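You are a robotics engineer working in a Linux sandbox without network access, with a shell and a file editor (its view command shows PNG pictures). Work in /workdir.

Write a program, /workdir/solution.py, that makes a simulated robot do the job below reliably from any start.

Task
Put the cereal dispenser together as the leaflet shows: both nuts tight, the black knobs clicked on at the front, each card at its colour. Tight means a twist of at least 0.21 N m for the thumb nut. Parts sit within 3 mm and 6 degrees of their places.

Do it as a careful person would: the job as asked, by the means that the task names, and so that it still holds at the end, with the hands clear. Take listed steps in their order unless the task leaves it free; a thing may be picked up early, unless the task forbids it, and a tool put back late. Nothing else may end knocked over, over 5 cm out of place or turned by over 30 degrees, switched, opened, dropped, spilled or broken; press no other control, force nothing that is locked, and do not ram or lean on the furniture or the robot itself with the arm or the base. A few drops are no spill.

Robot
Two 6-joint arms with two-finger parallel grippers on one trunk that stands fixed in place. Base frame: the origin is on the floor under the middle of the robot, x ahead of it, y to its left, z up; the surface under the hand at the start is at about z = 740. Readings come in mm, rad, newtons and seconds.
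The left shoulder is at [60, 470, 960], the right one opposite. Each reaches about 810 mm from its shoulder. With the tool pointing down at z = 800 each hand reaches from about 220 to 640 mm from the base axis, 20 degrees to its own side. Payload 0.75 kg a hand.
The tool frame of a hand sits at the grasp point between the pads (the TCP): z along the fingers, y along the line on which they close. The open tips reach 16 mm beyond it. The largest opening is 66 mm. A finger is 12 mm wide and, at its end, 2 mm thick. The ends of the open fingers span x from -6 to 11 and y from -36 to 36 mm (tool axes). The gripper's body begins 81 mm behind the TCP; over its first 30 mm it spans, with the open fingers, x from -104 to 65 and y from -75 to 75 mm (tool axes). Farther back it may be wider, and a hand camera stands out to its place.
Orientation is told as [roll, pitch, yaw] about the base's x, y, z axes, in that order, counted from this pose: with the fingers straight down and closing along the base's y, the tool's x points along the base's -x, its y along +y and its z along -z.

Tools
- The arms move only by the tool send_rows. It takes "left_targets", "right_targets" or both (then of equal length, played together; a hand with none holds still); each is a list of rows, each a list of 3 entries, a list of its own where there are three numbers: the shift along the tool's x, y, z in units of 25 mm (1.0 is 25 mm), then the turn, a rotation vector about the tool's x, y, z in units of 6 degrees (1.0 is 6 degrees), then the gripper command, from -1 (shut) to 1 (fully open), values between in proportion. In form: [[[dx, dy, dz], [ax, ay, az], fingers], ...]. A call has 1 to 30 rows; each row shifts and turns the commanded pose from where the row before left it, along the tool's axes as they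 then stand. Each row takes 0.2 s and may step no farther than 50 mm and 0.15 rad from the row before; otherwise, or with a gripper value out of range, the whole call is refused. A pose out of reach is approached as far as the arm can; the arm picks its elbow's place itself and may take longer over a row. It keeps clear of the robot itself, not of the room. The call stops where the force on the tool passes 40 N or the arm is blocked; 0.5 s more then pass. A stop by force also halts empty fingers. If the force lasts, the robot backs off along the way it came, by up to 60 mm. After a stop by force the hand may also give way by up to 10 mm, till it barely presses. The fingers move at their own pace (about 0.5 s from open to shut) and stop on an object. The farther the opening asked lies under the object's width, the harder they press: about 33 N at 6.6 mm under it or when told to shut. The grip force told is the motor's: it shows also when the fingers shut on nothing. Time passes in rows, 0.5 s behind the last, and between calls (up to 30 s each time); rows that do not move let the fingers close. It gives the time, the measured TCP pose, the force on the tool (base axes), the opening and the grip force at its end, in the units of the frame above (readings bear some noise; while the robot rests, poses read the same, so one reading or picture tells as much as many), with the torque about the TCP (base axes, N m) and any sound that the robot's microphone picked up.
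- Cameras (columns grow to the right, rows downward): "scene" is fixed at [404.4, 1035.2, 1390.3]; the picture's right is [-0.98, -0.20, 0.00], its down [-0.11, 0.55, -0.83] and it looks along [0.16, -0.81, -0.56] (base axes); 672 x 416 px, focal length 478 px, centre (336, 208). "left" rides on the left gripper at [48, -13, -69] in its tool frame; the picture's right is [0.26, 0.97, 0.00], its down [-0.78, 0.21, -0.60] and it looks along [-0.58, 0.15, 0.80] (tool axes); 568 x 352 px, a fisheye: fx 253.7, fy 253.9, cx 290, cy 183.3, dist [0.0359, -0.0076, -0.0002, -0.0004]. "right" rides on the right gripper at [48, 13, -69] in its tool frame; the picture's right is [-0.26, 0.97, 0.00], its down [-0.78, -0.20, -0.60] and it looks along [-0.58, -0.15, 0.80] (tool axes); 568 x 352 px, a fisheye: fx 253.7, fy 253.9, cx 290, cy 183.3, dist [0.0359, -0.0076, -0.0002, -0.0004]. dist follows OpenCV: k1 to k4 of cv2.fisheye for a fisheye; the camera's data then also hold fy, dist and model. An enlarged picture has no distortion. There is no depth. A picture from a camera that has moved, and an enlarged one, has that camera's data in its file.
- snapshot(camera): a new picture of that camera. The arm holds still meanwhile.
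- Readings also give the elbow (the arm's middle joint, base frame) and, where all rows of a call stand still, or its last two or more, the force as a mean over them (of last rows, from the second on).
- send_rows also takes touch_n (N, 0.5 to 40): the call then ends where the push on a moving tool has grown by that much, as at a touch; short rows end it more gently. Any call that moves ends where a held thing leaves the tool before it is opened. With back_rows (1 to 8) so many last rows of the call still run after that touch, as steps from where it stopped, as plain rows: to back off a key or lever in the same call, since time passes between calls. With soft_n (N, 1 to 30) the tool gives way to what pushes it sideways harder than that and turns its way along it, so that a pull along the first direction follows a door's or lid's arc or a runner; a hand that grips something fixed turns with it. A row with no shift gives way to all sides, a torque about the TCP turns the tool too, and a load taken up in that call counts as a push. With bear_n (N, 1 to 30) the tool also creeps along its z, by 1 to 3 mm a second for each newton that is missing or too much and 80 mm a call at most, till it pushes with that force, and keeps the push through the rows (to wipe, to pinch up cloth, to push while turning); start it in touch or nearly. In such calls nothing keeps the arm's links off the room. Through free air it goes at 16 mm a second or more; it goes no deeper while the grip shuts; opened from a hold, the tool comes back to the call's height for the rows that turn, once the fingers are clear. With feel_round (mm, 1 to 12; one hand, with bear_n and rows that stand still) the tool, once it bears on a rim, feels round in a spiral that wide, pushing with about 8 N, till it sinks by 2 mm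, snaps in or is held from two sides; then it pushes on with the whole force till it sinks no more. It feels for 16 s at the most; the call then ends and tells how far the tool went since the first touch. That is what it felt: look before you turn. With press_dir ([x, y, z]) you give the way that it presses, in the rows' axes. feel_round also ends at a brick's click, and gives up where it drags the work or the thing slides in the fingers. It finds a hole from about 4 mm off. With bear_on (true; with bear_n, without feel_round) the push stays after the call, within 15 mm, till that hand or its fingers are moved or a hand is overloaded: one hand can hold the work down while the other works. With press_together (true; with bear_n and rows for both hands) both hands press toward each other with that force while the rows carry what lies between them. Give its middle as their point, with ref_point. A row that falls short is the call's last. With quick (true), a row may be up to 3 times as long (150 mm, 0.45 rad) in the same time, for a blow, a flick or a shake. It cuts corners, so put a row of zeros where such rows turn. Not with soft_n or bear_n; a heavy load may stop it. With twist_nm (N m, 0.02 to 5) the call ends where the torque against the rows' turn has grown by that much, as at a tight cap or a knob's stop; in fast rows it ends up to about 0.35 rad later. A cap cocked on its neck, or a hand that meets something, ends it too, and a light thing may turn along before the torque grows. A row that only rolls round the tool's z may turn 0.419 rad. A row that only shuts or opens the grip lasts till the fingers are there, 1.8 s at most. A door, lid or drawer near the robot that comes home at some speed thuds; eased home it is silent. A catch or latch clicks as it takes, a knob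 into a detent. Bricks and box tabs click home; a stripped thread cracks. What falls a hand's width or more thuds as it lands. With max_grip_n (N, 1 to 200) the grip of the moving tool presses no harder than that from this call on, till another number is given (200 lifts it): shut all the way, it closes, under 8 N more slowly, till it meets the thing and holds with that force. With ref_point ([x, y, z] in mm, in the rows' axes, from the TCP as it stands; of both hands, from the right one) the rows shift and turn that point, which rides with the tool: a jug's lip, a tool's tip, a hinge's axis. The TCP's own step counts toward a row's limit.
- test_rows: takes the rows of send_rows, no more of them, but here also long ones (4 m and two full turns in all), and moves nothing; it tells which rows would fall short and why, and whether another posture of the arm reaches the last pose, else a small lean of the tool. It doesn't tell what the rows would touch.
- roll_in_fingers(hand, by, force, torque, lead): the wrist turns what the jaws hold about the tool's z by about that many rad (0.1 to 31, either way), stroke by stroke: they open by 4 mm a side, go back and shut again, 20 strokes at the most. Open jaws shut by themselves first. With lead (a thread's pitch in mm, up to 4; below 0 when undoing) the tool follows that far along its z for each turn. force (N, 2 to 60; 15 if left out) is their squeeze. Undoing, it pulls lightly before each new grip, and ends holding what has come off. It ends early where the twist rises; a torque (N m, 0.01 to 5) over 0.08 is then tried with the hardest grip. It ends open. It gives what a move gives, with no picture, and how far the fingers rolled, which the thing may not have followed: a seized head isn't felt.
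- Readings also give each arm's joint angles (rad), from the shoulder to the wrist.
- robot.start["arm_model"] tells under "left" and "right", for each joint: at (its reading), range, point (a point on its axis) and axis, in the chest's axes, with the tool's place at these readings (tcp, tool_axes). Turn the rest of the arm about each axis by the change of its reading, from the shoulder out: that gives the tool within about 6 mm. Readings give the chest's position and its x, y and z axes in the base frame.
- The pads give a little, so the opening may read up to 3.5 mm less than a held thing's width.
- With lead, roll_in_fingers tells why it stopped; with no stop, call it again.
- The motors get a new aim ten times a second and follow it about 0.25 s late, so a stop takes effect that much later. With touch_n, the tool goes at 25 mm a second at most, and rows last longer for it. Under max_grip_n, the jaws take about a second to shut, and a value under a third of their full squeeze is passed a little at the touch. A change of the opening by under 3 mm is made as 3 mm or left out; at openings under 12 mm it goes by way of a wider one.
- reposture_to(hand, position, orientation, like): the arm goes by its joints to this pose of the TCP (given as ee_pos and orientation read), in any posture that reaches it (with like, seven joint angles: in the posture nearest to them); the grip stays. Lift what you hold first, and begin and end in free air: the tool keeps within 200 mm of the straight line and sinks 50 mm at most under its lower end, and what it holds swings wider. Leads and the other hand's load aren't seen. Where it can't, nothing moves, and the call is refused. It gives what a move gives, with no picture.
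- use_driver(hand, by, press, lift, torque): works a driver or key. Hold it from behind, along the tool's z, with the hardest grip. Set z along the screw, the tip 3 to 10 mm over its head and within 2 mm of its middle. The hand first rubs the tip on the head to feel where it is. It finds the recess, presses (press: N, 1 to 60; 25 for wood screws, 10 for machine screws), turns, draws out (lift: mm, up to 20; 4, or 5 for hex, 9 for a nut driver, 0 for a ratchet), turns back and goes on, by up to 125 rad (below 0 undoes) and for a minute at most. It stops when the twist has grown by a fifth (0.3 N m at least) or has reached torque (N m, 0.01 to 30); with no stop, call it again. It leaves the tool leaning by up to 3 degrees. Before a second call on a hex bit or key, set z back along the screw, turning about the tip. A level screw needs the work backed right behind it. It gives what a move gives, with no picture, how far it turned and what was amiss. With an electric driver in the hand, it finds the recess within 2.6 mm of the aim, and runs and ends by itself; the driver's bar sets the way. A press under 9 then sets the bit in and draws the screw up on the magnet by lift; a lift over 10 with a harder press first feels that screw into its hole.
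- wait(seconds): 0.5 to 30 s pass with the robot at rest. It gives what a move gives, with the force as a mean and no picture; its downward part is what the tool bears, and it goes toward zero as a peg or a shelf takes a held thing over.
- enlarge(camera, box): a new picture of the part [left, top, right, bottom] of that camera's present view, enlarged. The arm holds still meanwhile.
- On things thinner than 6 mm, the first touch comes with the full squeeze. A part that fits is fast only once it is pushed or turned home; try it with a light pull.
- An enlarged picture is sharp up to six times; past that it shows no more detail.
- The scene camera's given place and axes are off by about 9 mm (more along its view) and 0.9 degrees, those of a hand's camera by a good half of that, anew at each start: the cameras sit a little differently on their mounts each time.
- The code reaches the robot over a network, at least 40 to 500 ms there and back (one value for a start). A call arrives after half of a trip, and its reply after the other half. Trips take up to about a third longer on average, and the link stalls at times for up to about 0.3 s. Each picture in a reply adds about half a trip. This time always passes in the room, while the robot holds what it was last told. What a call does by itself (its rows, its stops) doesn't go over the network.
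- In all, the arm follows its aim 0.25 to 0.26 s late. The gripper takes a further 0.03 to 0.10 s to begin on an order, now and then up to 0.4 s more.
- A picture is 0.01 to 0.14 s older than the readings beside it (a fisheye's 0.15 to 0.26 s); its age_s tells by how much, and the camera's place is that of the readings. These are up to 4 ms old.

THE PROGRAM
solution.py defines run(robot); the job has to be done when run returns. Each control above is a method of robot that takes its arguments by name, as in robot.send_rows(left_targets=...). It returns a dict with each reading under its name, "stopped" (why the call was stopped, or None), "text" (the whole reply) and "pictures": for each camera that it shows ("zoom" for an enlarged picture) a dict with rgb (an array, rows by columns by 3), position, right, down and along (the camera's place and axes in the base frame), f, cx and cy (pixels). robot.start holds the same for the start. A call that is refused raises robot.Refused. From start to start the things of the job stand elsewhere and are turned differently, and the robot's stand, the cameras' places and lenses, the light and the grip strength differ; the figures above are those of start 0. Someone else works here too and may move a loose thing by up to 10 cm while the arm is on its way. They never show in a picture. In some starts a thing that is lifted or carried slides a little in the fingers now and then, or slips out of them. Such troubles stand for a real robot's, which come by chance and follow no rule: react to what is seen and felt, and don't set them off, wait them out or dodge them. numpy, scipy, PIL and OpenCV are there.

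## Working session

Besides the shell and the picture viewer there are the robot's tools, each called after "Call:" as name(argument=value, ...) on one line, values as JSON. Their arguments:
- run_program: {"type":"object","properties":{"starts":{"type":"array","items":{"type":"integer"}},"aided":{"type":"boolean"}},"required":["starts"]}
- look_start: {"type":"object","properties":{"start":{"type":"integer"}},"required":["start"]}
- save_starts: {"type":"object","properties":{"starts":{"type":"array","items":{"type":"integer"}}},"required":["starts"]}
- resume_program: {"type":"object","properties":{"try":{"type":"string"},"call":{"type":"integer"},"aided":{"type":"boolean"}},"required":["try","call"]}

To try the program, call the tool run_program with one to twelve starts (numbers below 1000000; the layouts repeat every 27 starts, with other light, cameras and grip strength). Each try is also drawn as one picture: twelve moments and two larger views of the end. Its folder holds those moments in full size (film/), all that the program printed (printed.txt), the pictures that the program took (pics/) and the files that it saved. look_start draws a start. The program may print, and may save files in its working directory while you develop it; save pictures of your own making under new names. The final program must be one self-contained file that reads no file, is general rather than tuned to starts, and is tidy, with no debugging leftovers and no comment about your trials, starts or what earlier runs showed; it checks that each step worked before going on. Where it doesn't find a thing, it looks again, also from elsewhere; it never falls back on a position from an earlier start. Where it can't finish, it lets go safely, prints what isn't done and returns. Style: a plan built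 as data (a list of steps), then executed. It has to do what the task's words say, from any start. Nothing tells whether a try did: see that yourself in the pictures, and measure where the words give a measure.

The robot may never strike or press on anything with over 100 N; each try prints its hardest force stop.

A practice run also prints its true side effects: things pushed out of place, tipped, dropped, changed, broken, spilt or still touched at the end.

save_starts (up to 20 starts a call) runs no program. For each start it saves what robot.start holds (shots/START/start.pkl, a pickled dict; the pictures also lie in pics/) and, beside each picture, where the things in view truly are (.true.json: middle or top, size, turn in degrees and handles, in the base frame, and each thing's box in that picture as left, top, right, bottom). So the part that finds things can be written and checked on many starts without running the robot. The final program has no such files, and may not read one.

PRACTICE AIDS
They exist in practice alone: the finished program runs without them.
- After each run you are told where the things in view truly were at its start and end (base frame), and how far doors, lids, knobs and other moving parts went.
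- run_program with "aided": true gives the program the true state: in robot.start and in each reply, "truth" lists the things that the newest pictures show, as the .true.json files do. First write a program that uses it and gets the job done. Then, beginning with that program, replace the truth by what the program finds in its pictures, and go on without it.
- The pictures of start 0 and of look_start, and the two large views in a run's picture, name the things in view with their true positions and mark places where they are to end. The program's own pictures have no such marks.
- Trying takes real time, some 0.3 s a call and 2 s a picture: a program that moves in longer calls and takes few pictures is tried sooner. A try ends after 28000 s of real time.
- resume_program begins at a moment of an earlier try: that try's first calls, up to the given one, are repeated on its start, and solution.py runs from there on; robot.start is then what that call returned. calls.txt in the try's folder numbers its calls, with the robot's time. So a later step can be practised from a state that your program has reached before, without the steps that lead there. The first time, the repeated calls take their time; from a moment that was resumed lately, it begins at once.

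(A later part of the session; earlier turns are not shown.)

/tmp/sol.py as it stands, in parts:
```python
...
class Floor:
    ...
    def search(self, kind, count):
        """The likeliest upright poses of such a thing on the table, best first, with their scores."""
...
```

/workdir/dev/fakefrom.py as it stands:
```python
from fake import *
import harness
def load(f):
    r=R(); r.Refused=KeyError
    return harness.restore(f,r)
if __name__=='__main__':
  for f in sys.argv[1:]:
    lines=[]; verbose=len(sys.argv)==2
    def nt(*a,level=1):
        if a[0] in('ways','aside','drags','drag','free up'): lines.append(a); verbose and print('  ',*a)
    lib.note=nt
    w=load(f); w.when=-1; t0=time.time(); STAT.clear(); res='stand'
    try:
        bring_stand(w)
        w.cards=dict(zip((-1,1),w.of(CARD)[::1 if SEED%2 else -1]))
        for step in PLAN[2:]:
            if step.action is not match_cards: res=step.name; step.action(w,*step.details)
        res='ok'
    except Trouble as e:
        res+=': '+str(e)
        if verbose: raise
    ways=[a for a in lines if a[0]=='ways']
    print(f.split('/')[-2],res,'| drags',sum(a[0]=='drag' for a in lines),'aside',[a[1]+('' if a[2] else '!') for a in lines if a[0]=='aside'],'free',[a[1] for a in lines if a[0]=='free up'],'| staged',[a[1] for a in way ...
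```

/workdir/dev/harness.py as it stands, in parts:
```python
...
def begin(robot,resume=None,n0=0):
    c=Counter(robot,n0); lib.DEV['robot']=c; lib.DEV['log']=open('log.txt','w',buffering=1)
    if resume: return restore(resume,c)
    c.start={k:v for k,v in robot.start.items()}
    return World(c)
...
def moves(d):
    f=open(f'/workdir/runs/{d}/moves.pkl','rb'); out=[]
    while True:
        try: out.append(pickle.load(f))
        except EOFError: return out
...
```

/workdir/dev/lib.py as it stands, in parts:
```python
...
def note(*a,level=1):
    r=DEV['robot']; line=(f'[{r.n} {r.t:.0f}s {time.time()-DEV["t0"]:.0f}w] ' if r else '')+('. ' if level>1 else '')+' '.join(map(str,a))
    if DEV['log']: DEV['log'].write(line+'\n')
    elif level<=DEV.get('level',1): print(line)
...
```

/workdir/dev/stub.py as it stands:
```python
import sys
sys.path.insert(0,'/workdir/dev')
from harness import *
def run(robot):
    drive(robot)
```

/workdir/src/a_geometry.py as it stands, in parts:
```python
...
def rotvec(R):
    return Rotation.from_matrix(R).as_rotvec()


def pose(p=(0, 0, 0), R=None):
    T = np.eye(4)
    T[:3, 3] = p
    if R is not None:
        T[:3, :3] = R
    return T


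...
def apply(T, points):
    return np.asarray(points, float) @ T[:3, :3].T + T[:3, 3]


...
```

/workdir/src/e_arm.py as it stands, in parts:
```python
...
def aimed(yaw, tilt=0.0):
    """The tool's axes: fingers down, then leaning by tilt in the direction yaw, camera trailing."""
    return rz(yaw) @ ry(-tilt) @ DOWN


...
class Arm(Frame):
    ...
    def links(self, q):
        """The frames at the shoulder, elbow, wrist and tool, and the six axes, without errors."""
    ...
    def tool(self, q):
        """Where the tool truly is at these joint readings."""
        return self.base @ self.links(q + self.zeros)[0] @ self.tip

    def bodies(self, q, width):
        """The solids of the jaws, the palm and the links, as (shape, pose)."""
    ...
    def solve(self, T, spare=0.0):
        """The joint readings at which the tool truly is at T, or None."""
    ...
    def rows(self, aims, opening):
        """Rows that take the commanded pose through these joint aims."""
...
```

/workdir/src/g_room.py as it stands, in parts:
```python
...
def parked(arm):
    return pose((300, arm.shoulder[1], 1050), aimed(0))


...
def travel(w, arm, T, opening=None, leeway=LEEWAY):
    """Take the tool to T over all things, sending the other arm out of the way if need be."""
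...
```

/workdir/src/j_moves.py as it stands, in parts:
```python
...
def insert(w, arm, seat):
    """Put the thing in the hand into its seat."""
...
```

View /workdir/runs/037_start83/film.png

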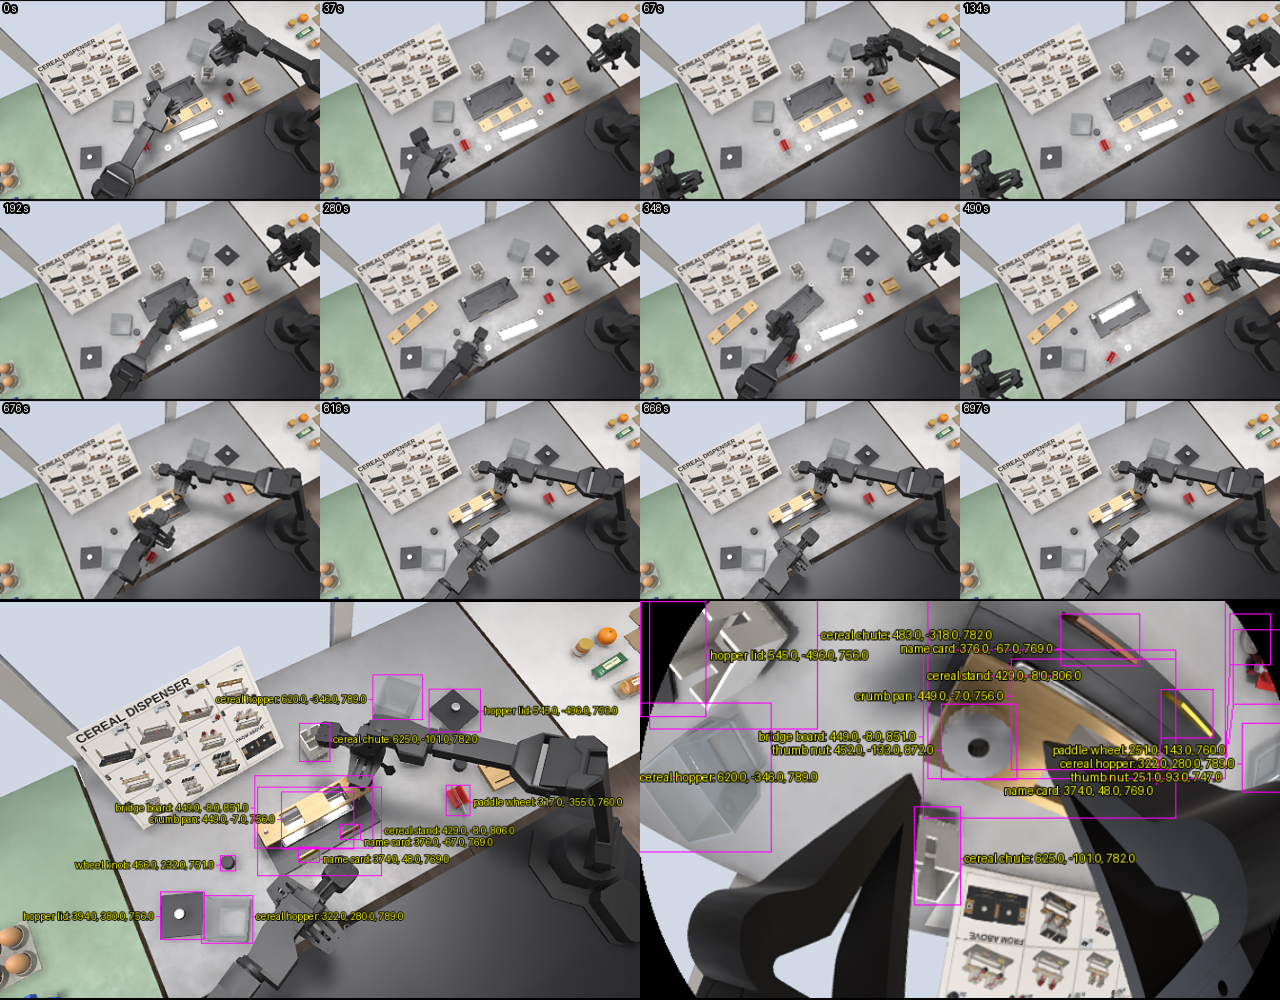

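```bash
cd /workdir; W=220 dev/sl 037_start64 1115 1140 | head -12; cat > /tmp/m.py <<'E'
import sys; sys.path.insert(0,'/workdir/dev')
from harness import *
from fakefrom import load
w=load(glob.glob('/workdir/runs/037_start64/state_17_*')[0])
for m in moves('037_start64'):
    if 1125<m['n']<1150 :
        a=getattr(w,m['side']); T=a.tool(m['q']); G=a.tool(m['goal'])
        print(m['n'],m['side'],m['by'][-3:],m['stopped'],T[:3,3].round(),G[:3,3].round(),'z',G[:3,2].round(2),'x',G[:3,0].round(2),m['goal'].round(2))
for d,n in (('037_start83',400),('037_start70',269),('037_start66',351),('034_start37',1154),('037_start68',60),('036_start58',79),('034_start37',177),('031_start23',73)):
    w=load(glob.glob(f'/workdir/runs/{d}/state_0_*')[0])
    M=moves(d); 
    for k,m in enumerate(M):
        if m['n']==n:
            a=getattr(w,m['side']); print(d,m['held'],m['rows'],a.tool(m['q0'])[:3,3].round(),a.tool(m['q'])[:3,3].round(),a.tool(m['goal'])[:3,3].round())
E
python3 /tmp/m.py; python3 - <<'E'
import pickle
s=pickle.load(open('/workdir/shots/0/start.pkl','rb')); print(s['text'][:3000])
E
```

```text
[1115 1758s] lowered [-2. -0.23 3.04 -0.44 0.11 0.16] [-3.9 -5.4 -0.5]
[1116 1760s] sink -3.0 [-1.73 -0.78 0.18 0.34 -0.11 -0.04] [14.5 18.5 4.3]
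[1119 1760s] in hand hopper [-3.9 0. -2. -0.7 -0. -0.1] [0.65 0.47 0.53]
[1119 1760s] check fit hopper [-1.88 -0. 0.26 0.4 0.01 0.33]
[1124 1765s] placed hopper [-1.68 -0.36 0.1 0.29 0.46 0.27] 0.57
[1124 1765s] STEP 18 second hopper on its chute
[1124 1765s] ways hopper 573 (0.8, 'left', 10, ([439., 64.])) None
[1129 1774s] SHORT ["left hand out of reach, approached as far as the arm can: row 3 (row 3: the arm would meet the robot's body; short by 6.0 mm and 0.0 rad)"]
[1129 1774s] TROUBLE second hopper on its chute the left arm stopped: a row fell short
[1131 1776s] ways hopper 573 (0.8, 'left', 10, ([440., 63.])) None
[1139 1786s] SHORT ["left hand out of reach, approached as far as the arm can: row 2 (row 2: the arm would meet the robot's body; short by 4.0 mm and 0.0 rad)"]
[1139 1786s] TROUBLE second hopper on its chute the left arm stopped: a row fell short
1128 left ['slide', 'move', 'follow'] None [196. 206. 861.] [195. 207. 861.] z [-0.   -0.18 -0.98] x [ 0.01  0.98 -0.18] [ 1.03 -0.04  2.36  0.11  0.74 -0.67]
1129 left ['slide', 'move', 'follow'] a row fell short [195. 207. 851.] [195. 207. 851.] z [-0.   -0.17 -0.99] x [ 0.02  0.99 -0.17] [ 1.03 -0.01  2.36  0.12  0.71 -0.69]
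1132 left ['travel', 'move', 'follow'] None [195. 208. 912.] [195. 207. 911.] z [-0.   -0.17 -0.99] x [ 0.02  0.99 -0.17] [ 1.03 -0.15  2.27  0.09  0.94 -0.64]
1134 left ['travel', 'move', 'follow'] None [194. 209. 880.] [195. 207. 880.] z [-0.   -0.18 -0.98] x [ 0.01  0.98 -0.18] [ 1.03 -0.09  2.33  0.1   0.82 -0.66]
1138 left ['slide', 'move', 'follow'] None [195. 206. 861.] [195. 206. 861.] z [ 0.   -0.18 -0.98] x [ 0.    0.98 -0.18] [ 1.03 -0.04  2.35  0.11  0.74 -0.67]
1139 left ['slide', 'move', 'follow'] a row fell short [195. 206. 854.] [195. 206. 854.] z [ 0.   -0.18 -0.98] x [-0.    0.98 -0.18] [ 1.04 -0.02  2.36  0.11  0.71 -0.66]
1142 left ['travel', 'move', 'follow'] None [196. 206. 913.] [195. 206. 914.] z [ 0.   -0.18 -0.98] x [-0.    0.98 -0.18] [ 1.04 -0.16  2.27  0.08  0.94 -0.62]
1144 left ['travel', 'move', 'follow'] None [195. 208. 880.] [195. 206. 880.] z [ 0.   -0.18 -0.98] x [ 0.    0.98 -0.18] [ 1.03 -0.09  2.33  0.1   0.82 -0.65]
1147 left ['slide', 'move', 'follow'] None [196. 207. 861.] [195. 207. 861.] z [-0.   -0.18 -0.98] x [ 0.    0.98 -0.18] [ 1.03 -0.04  2.36  0.11  0.74 -0.67]
1148 left ['slide', 'move', 'follow'] a row fell short [195. 207. 854.] [195. 207. 854.] z [ 0.   -0.17 -0.99] x [ 0.    0.99 -0.17] [ 1.04 -0.02  2.36  0.11  0.72 -0.67]
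037_start83 nut 32 [261.  38. 794.] [258.  49. 945.] [258.  49. 945.]
037_start70 bridge 25 [375. 517. 782.] [488. 370. 957.] [488. 370. 957.]
037_start66 nut 16 [ 260. -341.  784.] [ 262. -342.  853.] [ 262. -342.  853.]
034_start37 lid 32 [ 461. -544.  799.] [ 480. -512.  946.] [ 480. -512.  946.]
037_start68 bridge 19 [465. -68. 789.] [466. -74. 885.] [466. -74. 885.]
036_start58 pan 6 [ 280. -125.  767.] [ 283. -125.  796.] [ 283. -125.  796.]
034_start37 lid 6 [320. 188. 775.] [321. 187. 800.] [321. 187. 800.]
031_start23 bridge 6 [358. -24. 761.] [362. -24. 788.] [362. -24. 788.]
time: 0.0
left_ee_pos: [313.1, 166.4, 1046.7]
left_orientation: [0.009, 0.007, 0.0]
left_ft_force: [-0.8, 0.4, -1.0]
left_torque: [0.04, 0.03, -0.03]
left_gripper_width: 66.0
left_grasp_force: 0.0
left_joint angles: [0.876, 0.129, 0.0, 1.452, 0.0, 1.573, 0.874]
left_elbow: [121.9, 395.0, 1250.0]
right_ee_pos: [285.4, -50.9, 959.3]
right_orientation: [-0.01, 0.005, 0.002]
right_ft_force: [0.3, -0.2, 0.0]
right_torque: [0.02, -0.03, -0.01]
right_gripper_width: 66.0
right_grasp_force: 0.0
right_joint angles: [1.077, 0.442, 0.0, 1.286, 0.0, 1.426, 1.075]
right_elbow: [145.9, -310.0, 1206.0]
chest position: [-0.1, 0.1, 959.8]
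chest axes: [[1.0, 0.0004, 0.0], [-0.0004, 1.0, 0.0], [0.0, 0.0, 1.0]]
```

```bash
cd /workdir; W=260 dev/sl 037_start59 0 330 1 | grep -v "candidates \(lid\|chute\|rack\|wheel\|pan\|hopper\|knob\|nut\)\|way round\|register" | head -70
```

```text
[0 0s] STEP 0 finding the parts
[14 14s] fingers left 0.86 [50.1 -13. -72.6]
[14 14s] bridge left 0.74
[28 47s] fingers left 0.82 [50.2 -12.6 -72.9]
[31 52s] fingers right 0.85 [48.9 13.9 -72.9]
[31 52s] bridge right 0.73
[45 84s] fingers right 0.86 [48.9 13.9 -73.1]
[45 84s] . candidates stand 0.34/0.50@[589. -26.] 0.21/0.26@[650. -0.] 0.20/0.10@[437. 515.]
[45 84s] . candidates stand 0.21/0.16@[353. 515.] 0.21/0.11@[494. 516.]
[45 84s] . candidates stand
[45 84s] leaflet 0.5 [629.48 342.68]
[45 84s] . candidates stand 0.25/0.13@[352. 518.] 0.24/0.11@[490. 513.]
[51 118s] . candidates stand 0.25/0.15@[352. 513.] 0.24/0.11@[487. 513.]
[57 138s] . candidates stand 0.25/0.14@[352. 513.] 0.23/0.11@[488. 513.]
[63 158s] . candidates stand 0.23/0.13@[352. 513.]
[69 174s] . candidates stand 0.23/0.13@[352. 513.]
[69 174s] TROUBLE finding the parts not found: stand
[85 188s] fingers left 0.85 [50.2 -13. -72.8]
[85 188s] bridge left 0.75
[99 220s] fingers left 0.83 [50.2 -12.5 -73. ]
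[102 225s] fingers right 0.86 [48.9 13.9 -73. ]
[102 225s] bridge right 0.71
[116 257s] fingers right 0.86 [48.9 13.9 -73.2]
[116 257s] . candidates stand 0.34/0.54@[587. -25.] 0.22/0.30@[642. -1.] 0.20/0.12@[437. 514.]
[116 257s] . candidates stand
[116 257s] . candidates stand
[116 257s] leaflet 0.48 [632.84 344.35]
[116 257s] . candidates stand 0.26/0.14@[354. 513.] 0.23/0.12@[493. 514.]
[122 288s] . candidates stand 0.25/0.12@[354. 514.] 0.24/0.10@[492. 514.]
[128 307s] . candidates stand 0.25/0.12@[354. 514.] 0.22/0.11@[492. 514.]
[134 327s] . candidates stand 0.23/0.12@[354. 513.] 0.21/0.11@[492. 514.]
[140 344s] . candidates stand 0.23/0.12@[354. 513.] 0.21/0.11@[492. 514.]
[140 344s] TROUBLE finding the parts not found: stand
[156 358s] fingers left 0.86 [50.1 -12.9 -72.6]
[156 358s] bridge left 0.76
[170 390s] fingers left 0.82 [50.2 -12.6 -72.9]
[173 395s] fingers right 0.87 [48.9 14. -72.9]
[173 395s] bridge right 0.72
[187 427s] fingers right 0.86 [48.9 13.9 -73.1]
[187 427s] . candidates stand 0.34/0.52@[590. -26.] 0.21/0.27@[649. -1.] 0.20/0.12@[407. 509.]
[187 427s] . candidates stand
[187 427s] . candidates stand
[187 427s] leaflet 0.48 [632.01 347.17]
[187 427s] . candidates stand 0.25/0.12@[352. 513.] 0.23/0.12@[491. 514.]
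[193 458s] . candidates stand 0.24/0.12@[352. 513.] 0.23/0.11@[489. 514.]
[199 478s] . candidates stand 0.25/0.11@[351. 514.] 0.22/0.11@[490. 514.]
[205 498s] . candidates stand 0.23/0.12@[352. 514.] 0.22/0.11@[490. 514.]
[211 515s] . candidates stand 0.23/0.12@[352. 514.] 0.22/0.11@[490. 514.]
[211 515s] TROUBLE finding the parts not found: stand
[227 529s] fingers left 0.85 [50.2 -13. -72.7]
[227 529s] bridge left 0.75
[241 561s] fingers left 0.85 [50.2 -12.5 -73. ]
[244 566s] fingers right 0.86 [48.9 14. -73. ]
[244 566s] bridge right 0.71
[258 599s] fingers right 0.88 [48.8 13.8 -73.2]
[258 599s] . candidates stand 0.34/0.52@[588. -26.] 0.21/0.28@[643. -3.] 0.20/0.16@[447. 515.]
[258 599s] . candidates stand 0.21/0.11@[492. 515.]
[258 599s] . candidates stand
[258 599s] leaflet 0.49 [630.25 343.63]
[258 599s] . candidates stand 0.25/0.12@[353. 511.] 0.24/0.10@[488. 512.]
[264 628s] . candidates stand 0.24/0.12@[352. 512.] 0.24/0.10@[488. 512.]
[270 648s] . candidates stand 0.24/0.11@[352. 512.] 0.23/0.10@[488. 512.]
[276 667s] . candidates stand 0.22/0.11@[352. 512.]
[282 684s] . candidates stand 0.22/0.11@[352. 512.]
[282 684s] TROUBLE finding the parts not found: stand
[297 696s] fingers left 0.85 [50.1 -12.9 -72.5]
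[297 696s] bridge left 0.75
[311 728s] fingers left 0.84 [50.1 -12.5 -72.8]
[314 733s] fingers right 0.86 [48.9 14. -73. ]
[314 733s] bridge right 0.72
```

```bash
cd /workdir; cat > solution.py <<'E'
import sys
sys.path.insert(0,'/workdir/dev')
from harness import *
def run(robot):
    w=begin(robot); a=w.left; first=True
    for arm in (w.right,w.left): travel(w,arm,parked(arm))
    for y in (0,120,210,300):
      for z in (760,850,950,1050):
        out=[]
        for yaw,tilt in ((0,0),(-90,0),(90,0),(-60,0),(0,30)):
            poses=[pose((x,y,z),aimed(yaw*DEG,tilt*DEG)) for x in [400]+list(range(330,99,-10))]
            c=a.command; rows=[]
            for T in poses:
                D=inv(c)@T; c=T
                rows.append([list(D[:3,3]/25),list(rotvec(D[:3,:3])/(6*DEG)),1])
            r=robot.test_rows(left_targets=rows)
            m=re.search(r'row (\d+): ([^;)]*)',r['text'])
            if first: note(r['text']); first=False
            if m:
                k=int(m.group(1))-1; T=poses[k]; q=a.solve(T)
                s=f'{T[0,3]:.0f} {m.group(2)[-14:]}'
                if q is not None:
                    P=np.vstack([apply(B,np.vstack(sh.hulls)) for sh,B in a.bodies(q,66)[:2]+a.bodies(q,66)[4:]]); s+=f' {P[P[:,0].argmin()].round()}'
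                out.append(s)
            else: out.append('-')
        note(y,z,' | '.join(out))
E
```

```text
(no output)
```

Call:
run_program(starts=[0], aided=true)

```text
start 0: the program ran to its end; ended at 19 s after 82 calls; force stops 0; side effects: none; picture: runs/038_start0/film.png
truly, at the start (base frame, mm): cereal stand middle [657.0, 136.0, 806.0], turned 164.0 degrees; crumb pan middle [319.0, 144.0, 749.0], turned -85.0 degrees; bridge board middle [441.0, 114.0, 746.0], turned -94.0 degrees; cereal chute middle [493.0, 314.0, 782.0], turned -77.0 degrees; paddle wheel middle [368.0, 357.0, 760.0], turned -81.0 degrees; cereal hopper middle [617.0, 316.0, 789.0], turned -171.0 degrees; hopper lid middle [597.0, 456.0, 756.0], turned 24.0 degrees; cereal chute middle [480.0, -99.0, 782.0], turned -95.0 degrees; paddle wheel middle [333.0, -96.0, 760.0], turned -52.0 degrees; cereal hopper middle [594.0, -62.0, 789.0], turned 121.0 degrees; hopper lid middle [742.0, -230.0, 756.0], turned 96.0 degrees; name card middle [390.0, -282.0, 766.0], turned -95.0 degrees; name card middle [438.0, -286.0, 766.0], turned -95.0 degrees; thumb nut middle [382.0, 292.0, 747.0], turned -89.0 degrees; wheel knob middle [480.0, 453.0, 751.0], turned 130.0 degrees; thumb nut middle [309.0, -15.0, 747.0], turned -59.0 degrees
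truly, at the end (base frame, mm): cereal stand middle [657.0, 136.0, 806.0], turned 164.0 degrees; crumb pan middle [319.0, 144.0, 749.0], turned -85.0 degrees; bridge board middle [441.0, 114.0, 746.0], turned -94.0 degrees; cereal chute middle [493.0, 314.0, 782.0], turned -77.0 degrees; paddle wheel middle [368.0, 357.0, 760.0], turned -81.0 degrees; cereal hopper middle [617.0, 316.0, 789.0], turned -171.0 degrees; hopper lid middle [597.0, 456.0, 756.0], turned 24.0 degrees; cereal chute middle [480.0, -99.0, 782.0], turned -95.0 degrees; paddle wheel middle [333.0, -96.0, 760.0], turned -52.0 degrees; cereal hopper middle [594.0, -62.0, 789.0], turned 121.0 degrees; hopper lid middle [742.0, -230.0, 756.0], turned 96.0 degrees; name card middle [390.0, -282.0, 766.0], turned -95.0 degrees; name card middle [438.0, -286.0, 766.0], turned -95.0 degrees; thumb nut middle [382.0, 292.0, 747.0], turned -89.0 degrees; wheel knob middle [480.0, 453.0, 751.0], turned 130.0 degrees; thumb nut middle [309.0, -15.0, 747.0], turned -59.0 degrees
```

```bash
cd /workdir; W=900 dev/lg 038 | cut -c1-700
```

```text
== 038_start0
[2 9s] left hand would fall short: row 15, 16, 17, 18, 19, 20, 21, 22, 23, 24, 25 (row 15: the arm would meet the robot's body; short by 4.0 mm and 0.0 rad; no clear posture reaches the last pose from here)
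[2 9s] 0 760 200 e robot's body [71. 258. 1130.] | 230 e robot's body [85. 255. 1122.] | 230 e robot's body [85. 255. 1122.] | 230 e robot's body [85. 255. 1122.] | 260 e robot's body [55. 254. 1126.]
[2 9s] 0 850 - | - | - | - | -
[2 9s] 0 950 400 m is stretched | 400 m is stretched | 400 m is stretched | 400 m is stretched | -
[2 9s] 0 1050 400 m is stretched | 400 m is stretched | 400 m is stretched | 400 m is stretched | -
[2 9s] 120 760 200 e robot's body [69. 312. 1201.] | 230 e robot's body [83. 308. 1195.] | 230 e robot's body [83. 308. 1195.] | 230 e robot's body [83. 308. 1195.] | 270 e robot's body [61. 300. 1194.]
[2 9s] 120 850 - | - | - | - | 150 e robot's body [2. 170. 1116.]
[2 9s] 120 950 - | - | - | - | -
[2 9s] 120 1050 - | - | - | - | -
[2 9s] 210 760 220 e robot's body [78. 345. 1232.] | 230 e robot's body [83. 343. 1230.] | 230 e robot's body [83. 343. 1230.] | 230 e robot's body [83. 343. 1230.] | 270 e robot's body [66. 329. 1229.]
[2 9s] 210 850 - | - | - | - | 170 e robot's body [11. 439. 1261.]
[2 9s] 210 950 - | - | - | - | -
[2 9s] 210 1050 - | - | - | - | -
[2 9s] 300 760 220 e robot's body [81. 375. 1256.] | 230 e robot's body [86. 373. 1254.] | 230 e robot's body [86. 373. 1254.] | 230 e robot's body [86. 373. 1254.] | 260 e robot's body [73. 350. 1253.]
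[2 9s] 300 850 130 e robot's body [-13. 515. 1264.] | 130 e robot's body [-13. 515. 1264.] | 130 e robot's body [-13. 515. 1264.] | 130 e robot's body [-13. 515. 1264.] | 170 e robot's body [7. 516. 1271.]
[2 9s] 300 950 - | - | - | - | -
[2 9s] 300 1050 - | - | - | - | -
```

```bash
cd /workdir; cp dev/stub.py solution.py; cat > /tmp/m.py <<'E'
import sys; sys.path.insert(0,'/workdir/dev')
from harness import *
from fakefrom import load
w=load(glob.glob('/workdir/runs/037_start64/state_17_*')[0])
for m in moves('037_start64'):
    if m['n'] in (1128,1129,1139):
        a=getattr(w,m['side']); T=a.links(m['q'])[0]; G=a.links(m['aim'])[0]
        print(m['n'],T[:3,3].round(),G[:3,3].round(),G[:3,2].round(2))
# smallest x reached low, in all runs
rows=[]
for d in sorted(glob.glob('/workdir/runs/03[4-7]_*')):
    for m in moves(os.path.basename(d)):
        a=getattr(w,m['side']); G=a.links(m['aim'])[0]
        if G[2,3]<880 and G[0,3]<250 and m['by'][-2]=='grip' : rows.append((round(G[0,3]),round(G[1,3]),round(G[2,3]),G[:3,2].round(1),G[:3,0].round(1),os.path.basename(d),m['held']))
for r in sorted(rows,key=lambda r:r[0])[:14]: print(*r)
E
python3 /tmp/m.py; ls runs/037_start59/*survey*
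```

```text
1128 [193. 217. 860.] [191. 217. 860.] [-0.02 -0.11 -0.99]
1129 [193. 217. 850.] [191. 217. 839.] [-0.02 -0.12 -0.99]
1139 [193. 216. 853.] [193. 217. 838.] [-0.02 -0.12 -0.99]
runs/037_start59/v0399_survey.jpg
```

```bash
cd /workdir; cat > /tmp/m.py <<'E'
import sys; sys.path.insert(0,'/workdir/dev')
from harness import *
from fakefrom import load
for d in sorted(glob.glob('/workdir/runs/03[67]_*')):
    L=[l for l in open(d+'/log.txt') if "didn't get down" in l or 'passed its limit' in l]
    if not L: continue
    w=load(glob.glob(d+'/state_0_*')[0]); M=moves(os.path.basename(d))
    for l in L:
        n=int(l[1:].split()[0]); print(os.path.basename(d),l.strip()[:110])
        for m in M:
            if n-2<=m['n']<=n:
                a=getattr(w,m['side']); T=a.tool(m['q']); G=a.tool(m['goal'])
                print('   ',m['n'],m['side'],m['by'][-4:-1],m['held'],G[:3,3].round(),(T-G)[:3,3].round(1),(1000*(m['q']-m['goal'])).round(),m['force'])
E
python3 /tmp/m.py
```

```text
036_start33 [55 114s 111w] TROUBLE stand within reach the fingers didn't get down round the bridge
    53 left ['take', 'approach', 'settle'] None [ 379. -127.  775.] [-0.6 -1.9 -0.2] [  4.   5. -11.  -9.   0.   8.] [ 10.4 -14.1  -6.6]
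    54 left ['take', 'approach', 'settle'] None [ 379. -127.  775.] [-1.5 -0.3 -2.3] [ 2.  3.  1.  3. -2.  2.] [ 15.  -19.8  -8.4]
    55 left ['approach', 'slide', 'move'] None [ 379. -127.  759.] [ 1.9 -3.5  5.8] [  1.   2. -21.  -8.   6.   7.] [-13.5  16.4   6.9]
036_start55 [137 253s 242w] TROUBLE stand within reach the fingers didn't get down round the stand
    135 right ['approach', 'slide', 'move'] None [ 549. -116.  896.] [1.  0.7 1.8] [ 1. -1. -5. -3. -2. 10.] [-0.4 -1.4  4.1]
    136 right ['drag', 'approach', 'settle'] None [ 549. -116.  896.] [-0.3  0.9 -2.2] [ 1.  8. -6.  2.  3. -1.] [-12.6  -3.4   1.4]
    137 right ['approach', 'slide', 'move'] None [ 549. -116.  786.] [0.5 0.5 5.1] [  0. -10.   3.  -0.   1.   2.] [-10.1  -4.3   4.6]
036_start57 [92 193s 181w] TROUBLE stand within reach the fingers didn't get down round the stand
    90 right ['approach', 'slide', 'move'] None [ 495. -154.  895.] [-0.6 -0.2 -5.1] [ 0.  8.  1.  2. -2.  2.] [ -7.9 -11.6   1.6]
    91 right ['drag', 'approach', 'settle'] None [ 495. -154.  895.] [ 1.1 -0.2  2.5] [-0.  1. -7. -7.  6.  2.] [ 0.6  0.7 -6.7]
    92 right ['approach', 'slide', 'move'] None [ 495. -154.  784.] [4.8 3.2 5.7] [ -3.  -3. -18.  -1.  -2.  -6.] [-1.   0.3  3.8]
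037_start59 [546 1180s 1071w] TROUBLE stand within reach the fingers didn't get down round the stand
    545 left ['approach', 'slide', 'move'] None [410.  34. 896.] [ 1.1 -0.3 -0.1] [-0.  2. -1. -5. -3.  9.] [-0.7  1.2  2.7]
    546 left ['approach', 'slide', 'move'] None [410.  34. 785.] [ 3.6 -3.1  5.9] [ -0.  -6.  -5. -16.  -6.   3.] [-0.7  0.2  3.5]
037_start59 [600 1278s 1149w] TROUBLE stand within reach the fingers didn't get down round the stand
    598 right ['approach', 'slide', 'move'] None [484. -59. 895.] [0.7 1.9 3.4] [  3.   4. -14.  -9.   8.  -5.] [-0.2  3.   3.6]
    599 right ['drag', 'approach', 'settle'] None [484. -59. 895.] [-0.5  0.9  0. ] [ 3.  4. -3. -8.  4.  7.] [10.  18.3 -3.8]
    600 right ['approach', 'slide', 'move'] None [483. -59. 785.] [1.  3.7 5. ] [  2.   2. -22.   5.  11.  -7.] [-3.7 -4.2  5.1]
037_start63 [978 1658s 1713w] CALL send_rows stopped in row 2 (left hand): the force on the tool passed its limit at 40 N 
037_start63 [978 1658s 1713w] pressed 7 stopped in row 2 (left hand): the force on the tool passed its limit at 40 N (the 
037_start64 [67 150s 192w] TROUBLE stand within reach the fingers didn't get down round the bridge
    65 left ['take', 'approach', 'settle'] None [363. -93. 773.] [-1.8 -1.7  0.5] [ 3.  0. -1.  6. -2. -5.] [ 3.5 -5.   4.4]
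    66 left ['take', 'approach', 'settle'] None [363. -93. 773.] [-1.7  2.4 -3.9] [ 1.  3.  3. -8.  7.  8.] [ 4.4 -6.8  2.8]
    67 left ['approach', 'slide', 'move'] None [363. -93. 758.] [ 2.1 -3.7  5.8] [ 1. -4. -7.  2. -7. -2.] [-0.6  1.2  4.3]
037_start64 [238 435s 420w] CALL send_rows stopped in row 5 (left hand): the force on the tool passed its limit at 40 N (t
    236 left ['approach', 'slide', 'move'] None [453.  30. 785.] [-0.5 -0.3 -0.5] [  1.   7. -12.  -3.   8.   7.] [-19.6  14.1   6.3]
    237 left ['bring_stand', 'drag', 'approach'] None [453.  30. 785.] [-0.2 -0.5 -0.8] [  2.   6. -10.  -4.   5.   7.] [-1.1  2.3  5.5]
    238 left ['perform', 'bring_stand', 'drag'] None [448.  49. 785.] [0. 0. 0.] [0. 0. 0. 0. 0. 0.] [13.2 -4.3  0.9]
037_start64 [255 459s 439w] CALL send_rows stopped in row 4 (left hand): the force on the tool passed its limit at 40 N (t
    253 left ['drag', 'approach', 'settle'] None [450.  50. 784.] [-0.7 -0.4 -0.9] [ 2.  4. -5. -2.  3. -1.] [-20.6  12.4   5.6]
    254 left ['bring_stand', 'drag', 'approach'] None [450.  50. 784.] [-0.7 -0.8 -0.7] [ 2.  3. -4. -0.  2. -1.] [-11.1   5.8   3.9]
    255 left ['perform', 'bring_stand', 'drag'] None [446.  64. 783.] [0. 0. 0.] [0. 0. 0. 0. 0. 0.] [-23.5  18.9   4.3]
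037_start65 [889 1535s 1530w] CALL send_rows stopped in row 2 (left hand): the force on the tool passed its limit at 40 N 
037_start65 [889 1535s 1530w] pressed 6 stopped in row 2 (left hand): the force on the tool passed its limit at 40 N (the 
037_start70 [117 222s 256w] TROUBLE stand within reach the fingers didn't get down round the stand
    116 left ['approach', 'slide', 'move'] None [513. 114. 896.] [-0.2 -0.1 -2.4] [ 1.  6. -2. -0.  1.  6.] [-10.8  15.2   0.1]
    117 left ['approach', 'slide', 'move'] None [513. 114. 785.] [ 1.6 -2.2  5.8] [ 1. -8. -3. -3. -1. -2.] [-10.   11.4   4.4]
037_start83 [67 158s 202w] CALL send_rows stopped in row 5 (right hand): the force on the tool passed its limit at 40 N (t
    65 right ['bring_stand', 'drag', 'approach'] None [501.  14. 784.] [ 1.6  0.2 -0.6] [ -4.   2.   1. -10. -10.   6.] [12.5 18.6 -3.4]
    66 right ['perform', 'bring_stand', 'drag'] None [502.  41. 785.] [ 10.1 -15.2  -4.1] [-22.  -1.  13.  -5.  13.   4.] [-15.5 -32.8   9.4]
    67 right ['perform', 'bring_stand', 'drag'] None [514.  40. 778.] [0. 0. 0.] [0. 0. 0. 0. 0. 0.] [14.3 23.1 -3.9]
037_start83 [83 191s 226w] TROUBLE stand within reach the fingers didn't get down round the bridge
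    81 left ['take', 'approach', 'settle'] None [ 362. -119.  777.] [-3.7 -1.4 -3.6] [  7.  10. -11.  -8.   7.   5.] [ 2.6 -5.8 -7.8]
    82 left ['take', 'approach', 'settle'] None [ 362. -119.  777.] [-1.8 -2.2  1.4] [ 4.  0. -4.  0. -0.  1.] [ 15.8 -24.6  -6.8]
    83 left ['approach', 'slide', 'move'] None [ 362. -119.  762.] [ 1.2 -4.7  6. ] [  2.   4. -26.  -2.   9.   7.] [-12.4  18.1   5.8]
```

```bash
cd /workdir && wc -l src/*.py && cat src/g_room.py
```

```text
   127 src/a_geometry.py
   127 src/b_shapes.py
   216 src/c_parts.py
   258 src/d_vision.py
   317 src/e_arm.py
   185 src/f_world.py
   187 src/g_room.py
   337 src/h_looks.py
   235 src/i_grips.py
   335 src/j_moves.py
   177 src/k_stand.py
    79 src/l_nuts.py
   134 src/m_knobs.py
   204 src/n_steps.py
  2918 total
# ------------------------------------------------------------------------------------------------
# Clearance and travel. The room is a map of heights, so the way straight up from a clear pose is clear.
# ------------------------------------------------------------------------------------------------

LEEWAY = 55.0       # what the arms keep between them
TALLEST = 98.0      # of the loose things, any of which may have been moved unseen


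class Trouble(Exception):
    """A step went wrong in a way that trying it again may mend."""


class Grid:
    """Square cells over all of the table."""
    CORNER, EXTENT = np.array([0.0, -900.0]), np.array([1080.0, 1800.0])

    def __init__(self, cell):
        self.cell, self.size = cell, np.rint(self.EXTENT / cell).astype(int)

    def cells(self, points):
        return np.clip(np.rint((points[..., :2] - self.CORNER) / self.cell).astype(np.int32), 0, self.size - 1)

    def read(self, image, points):
        cells = self.cells(points)
        return image[..., cells[..., 0], cells[..., 1]]

    def paint(self, image, points, value):
        """Fill the points' convex hull."""
        return cv2.fillConvexPoly(image, cv2.convexHull(self.cells(points)[:, ::-1].astype(np.int32)), value)


class Room:
    GRID = Grid(3.0)

    def __init__(self, w, arm, touched=(), gone=(), alone=False):
        """The room as this arm finds it, or would without the other. Its fingers may meet the touched things."""
        self.arm, self.other = arm, []
        other = w.other(arm)
        if not alone:
            self.expect(other, other.q)
        gone = [*gone, arm.held, other.held]
        self.loose = cv2.dilate(self.heights(w.bodies(gone)), cv2.getStructuringElement(cv2.MORPH_ELLIPSE, (9, 9)))
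        self.tight = cv2.dilate(self.heights(w.bodies([*gone, *touched])), np.ones((3, 3), np.uint8))

    def expect(self, other, q):
        """Also keep clear of the other arm at these joint readings."""
        self.other += other.bodies(q, other.width)
        if other.held:
            self.other.append((other.held.kind.shape, other.tool(q) @ other.held.local))

    def heights(self, bodies):
        top = np.full(self.GRID.size, TABLE, np.float32)
        for hull in sorted((apply(T, h) for shape, T in bodies for h in shape.hulls), key=lambda h: h[:, 2].max()):
            self.GRID.paint(top, hull, float(hull[:, 2].max()))
        top[:50] = TABLE + 100      # the robot's own stand, and the arm's foot on it
        return self.GRID.paint(top, circle(self.arm.shoulder, 90), TABLE + 170)

    def above(self, heights, points):
        return float((points[:, 2] - self.GRID.read(heights, points)).min())

    def points(self, q, width):
        """Points on the fingers, on the palm and forearm, and on the load."""
        jaws, palm, _, _, forearm = self.arm.bodies(q, width)
        held = self.arm.held
        return (apply(jaws[1], jaws[0].skin(7)), np.vstack([apply(T, shape.skin(22)) for shape, T in (palm, forearm)]),
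                apply(jaws[1] @ held.local, held.kind.shape.skin(14)) if held else np.zeros((0, 3)))

    def leeway(self, q, width):
        """How far the arm is from the other one, at least; up to 100."""
        fingers, rest, load = self.points(q, width)
        points = np.vstack([fingers[::4], rest, load])
        distances = [100.0]
        for shape, T in self.other:
            near = points[norm(points - apply(T, shape.middle), axis=1) < shape.radius + 100]
            distances += [float(shape.distance(apply(inv(T), near)).min())] if len(near) else []
        return min(distances)

    def clear(self, q, width, travelling=False):
        """Whether the arm is clear of the things; when travelling, well clear, with its load."""
        fingers, rest, load = self.points(q, width)
        if travelling:
            points = np.vstack([rest, fingers[::2], load])
            return points[:, 2].min() >= TABLE + TALLEST + 10 and self.above(self.loose, points) >= 16
        return self.above(self.tight, fingers) >= 0.5 and self.above(self.loose, rest) >= 4

    def passable(self, a, b, width, leeway):
        count = 2 + int(np.abs((b - a) * [1, 1, 1, 0.5, 0.5, 0.35]).max() / 0.035)
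        path = [a + (b - a) * k / (count - 1) for k in sorted(range(count), key=lambda k: (k % 4 != 2, k))]
        return all(self.clear(q, width, True) and self.leeway(q, width) >= leeway for q in path)


def rising(arm, q, height):
    """Joint readings on the way up from q; where the arm can't go straight up, the hand draws back too."""
    path, T = [q], arm.tool(q)
    inward = unit((arm.shoulder - T[:3, 3]) * [1, 1, 0])
    for _ in range(round(height / 15)):
        for back in (0, 5, 12, 25):
            step = arm.solve(shifted(T, 15 * UP + back * inward), SPARE * (len(path) > 4))
            if step is not None and np.abs(step - path[-1]).max() < 0.5:
                break
        else:
            step = path[-1] - [0, 0.03, 0, 0, 0, 0]
        path.append(step)
        T = arm.tool(step)
    return path


def route(w, arm, goal, width, leeway=LEEWAY):
    """A clear way for the arm to the goal's joint readings: up, across and down."""
    room = Room(w, arm)
    if room.leeway(goal, width) < leeway:
        return None
    leeway = min(leeway, room.leeway(arm.q, width)) - 4
    ends = [rising(arm, q, 330) for q in (arm.q, goal)]
    lowest = [next((k for k, q in enumerate(path) if room.clear(q, width, True)), None) for path in ends]
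    if None in lowest:
        return None
    home = arm.solve(parked(arm))
    for extra, detour in itertools.product((0, 2, 4, 7, 10, 14, 19), (False, True)):
        up, down = (path[:max(k, min(k + extra, extra + 2)) + 1] for path, k in zip(ends, lowest))
        across = [up[-1], down[-1]]
        if detour:
            if extra < 7:
                continue
            across[1:1] = [np.r_[q[0], home[1:3], q[3:]] for q in across]
        if (all(room.passable(a, b, width, leeway) for a, b in zip(across, across[1:]))
                and all(room.leeway(q, width) >= leeway for q in up + down)):
            return up[1:] + across[1:-1] + down[::-1]
    return None


def parked(arm):
    return pose((300, arm.shoulder[1], 1050), aimed(0))


def move(arm, path, speed, **how):
    """Follow the path, and raise Trouble if the robot stops short."""
    if path is None:
        raise Trouble("a pose is out of reach")
    stopped = arm.follow(path, speed, **how)
    if stopped:
        raise Trouble(f"the {arm.side} arm stopped: {stopped}")


def travel(w, arm, T, opening=None, leeway=LEEWAY):
    """Take the tool to T over all things, sending the other arm out of the way if need be."""
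    goal = arm.solve(T)
    if goal is None:
        raise Trouble("a pose is out of reach")
    if np.abs(goal - arm.q).max() < 0.02 and opening in (None, arm.opening):
        return
    width = max(arm.width, opening or 0)
    if arm.lost:
        room, path = Room(w, arm), rising(arm, arm.q, 330)
        free = next((k for k, q in enumerate(path) if room.clear(q, width, True)), 4)
        move(arm, path[1:free + 3], 100, learn=False)
        arm.restate()
    path = route(w, arm, goal, width, leeway)
    other = w.other(arm)
    if path is None and apart(other.T, parked(other))[0] > 30 and apart(T, parked(arm))[0] > 1:
        travel(w, other, parked(other))
        path = route(w, arm, goal, width, leeway)
    if path is None:
        raise Trouble("no clear way was found")
    if opening is not None and opening != arm.opening and len(path) > 5 and arm.T[2, 3] < TABLE + 290:
        move(arm, path[:4], 200, learn=False)
        path = path[4:]
    move(arm, path, 220 if arm.held else 300, opening=opening)


def make_room(w, arm, path):
    """Send the other arm away if it is near where this one is to go."""
    room, other = Room(w, arm), w.other(arm)
    if min(room.leeway(q, WIDE) for q in path) < LEEWAY:
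        travel(w, other, parked(other))


def slide(arm, T, speed=60.0, **how):
    """Take the tool straight to T."""
    move(arm, arm.line(arm.q, T), speed, **how)


def gazing(arm, eye, point):
    """The tool's pose at which its camera is at the eye and has the point in the clear."""
    ray = np.asarray(point, float) - eye
    R = aimed(math.atan2(ray[1], ray[0]) + 8 * DEG * arm.sign, angle_between(ray, -UP) - 17 * DEG)
    return pose(eye - R @ arm.camera.local[:3, 3], R)
```

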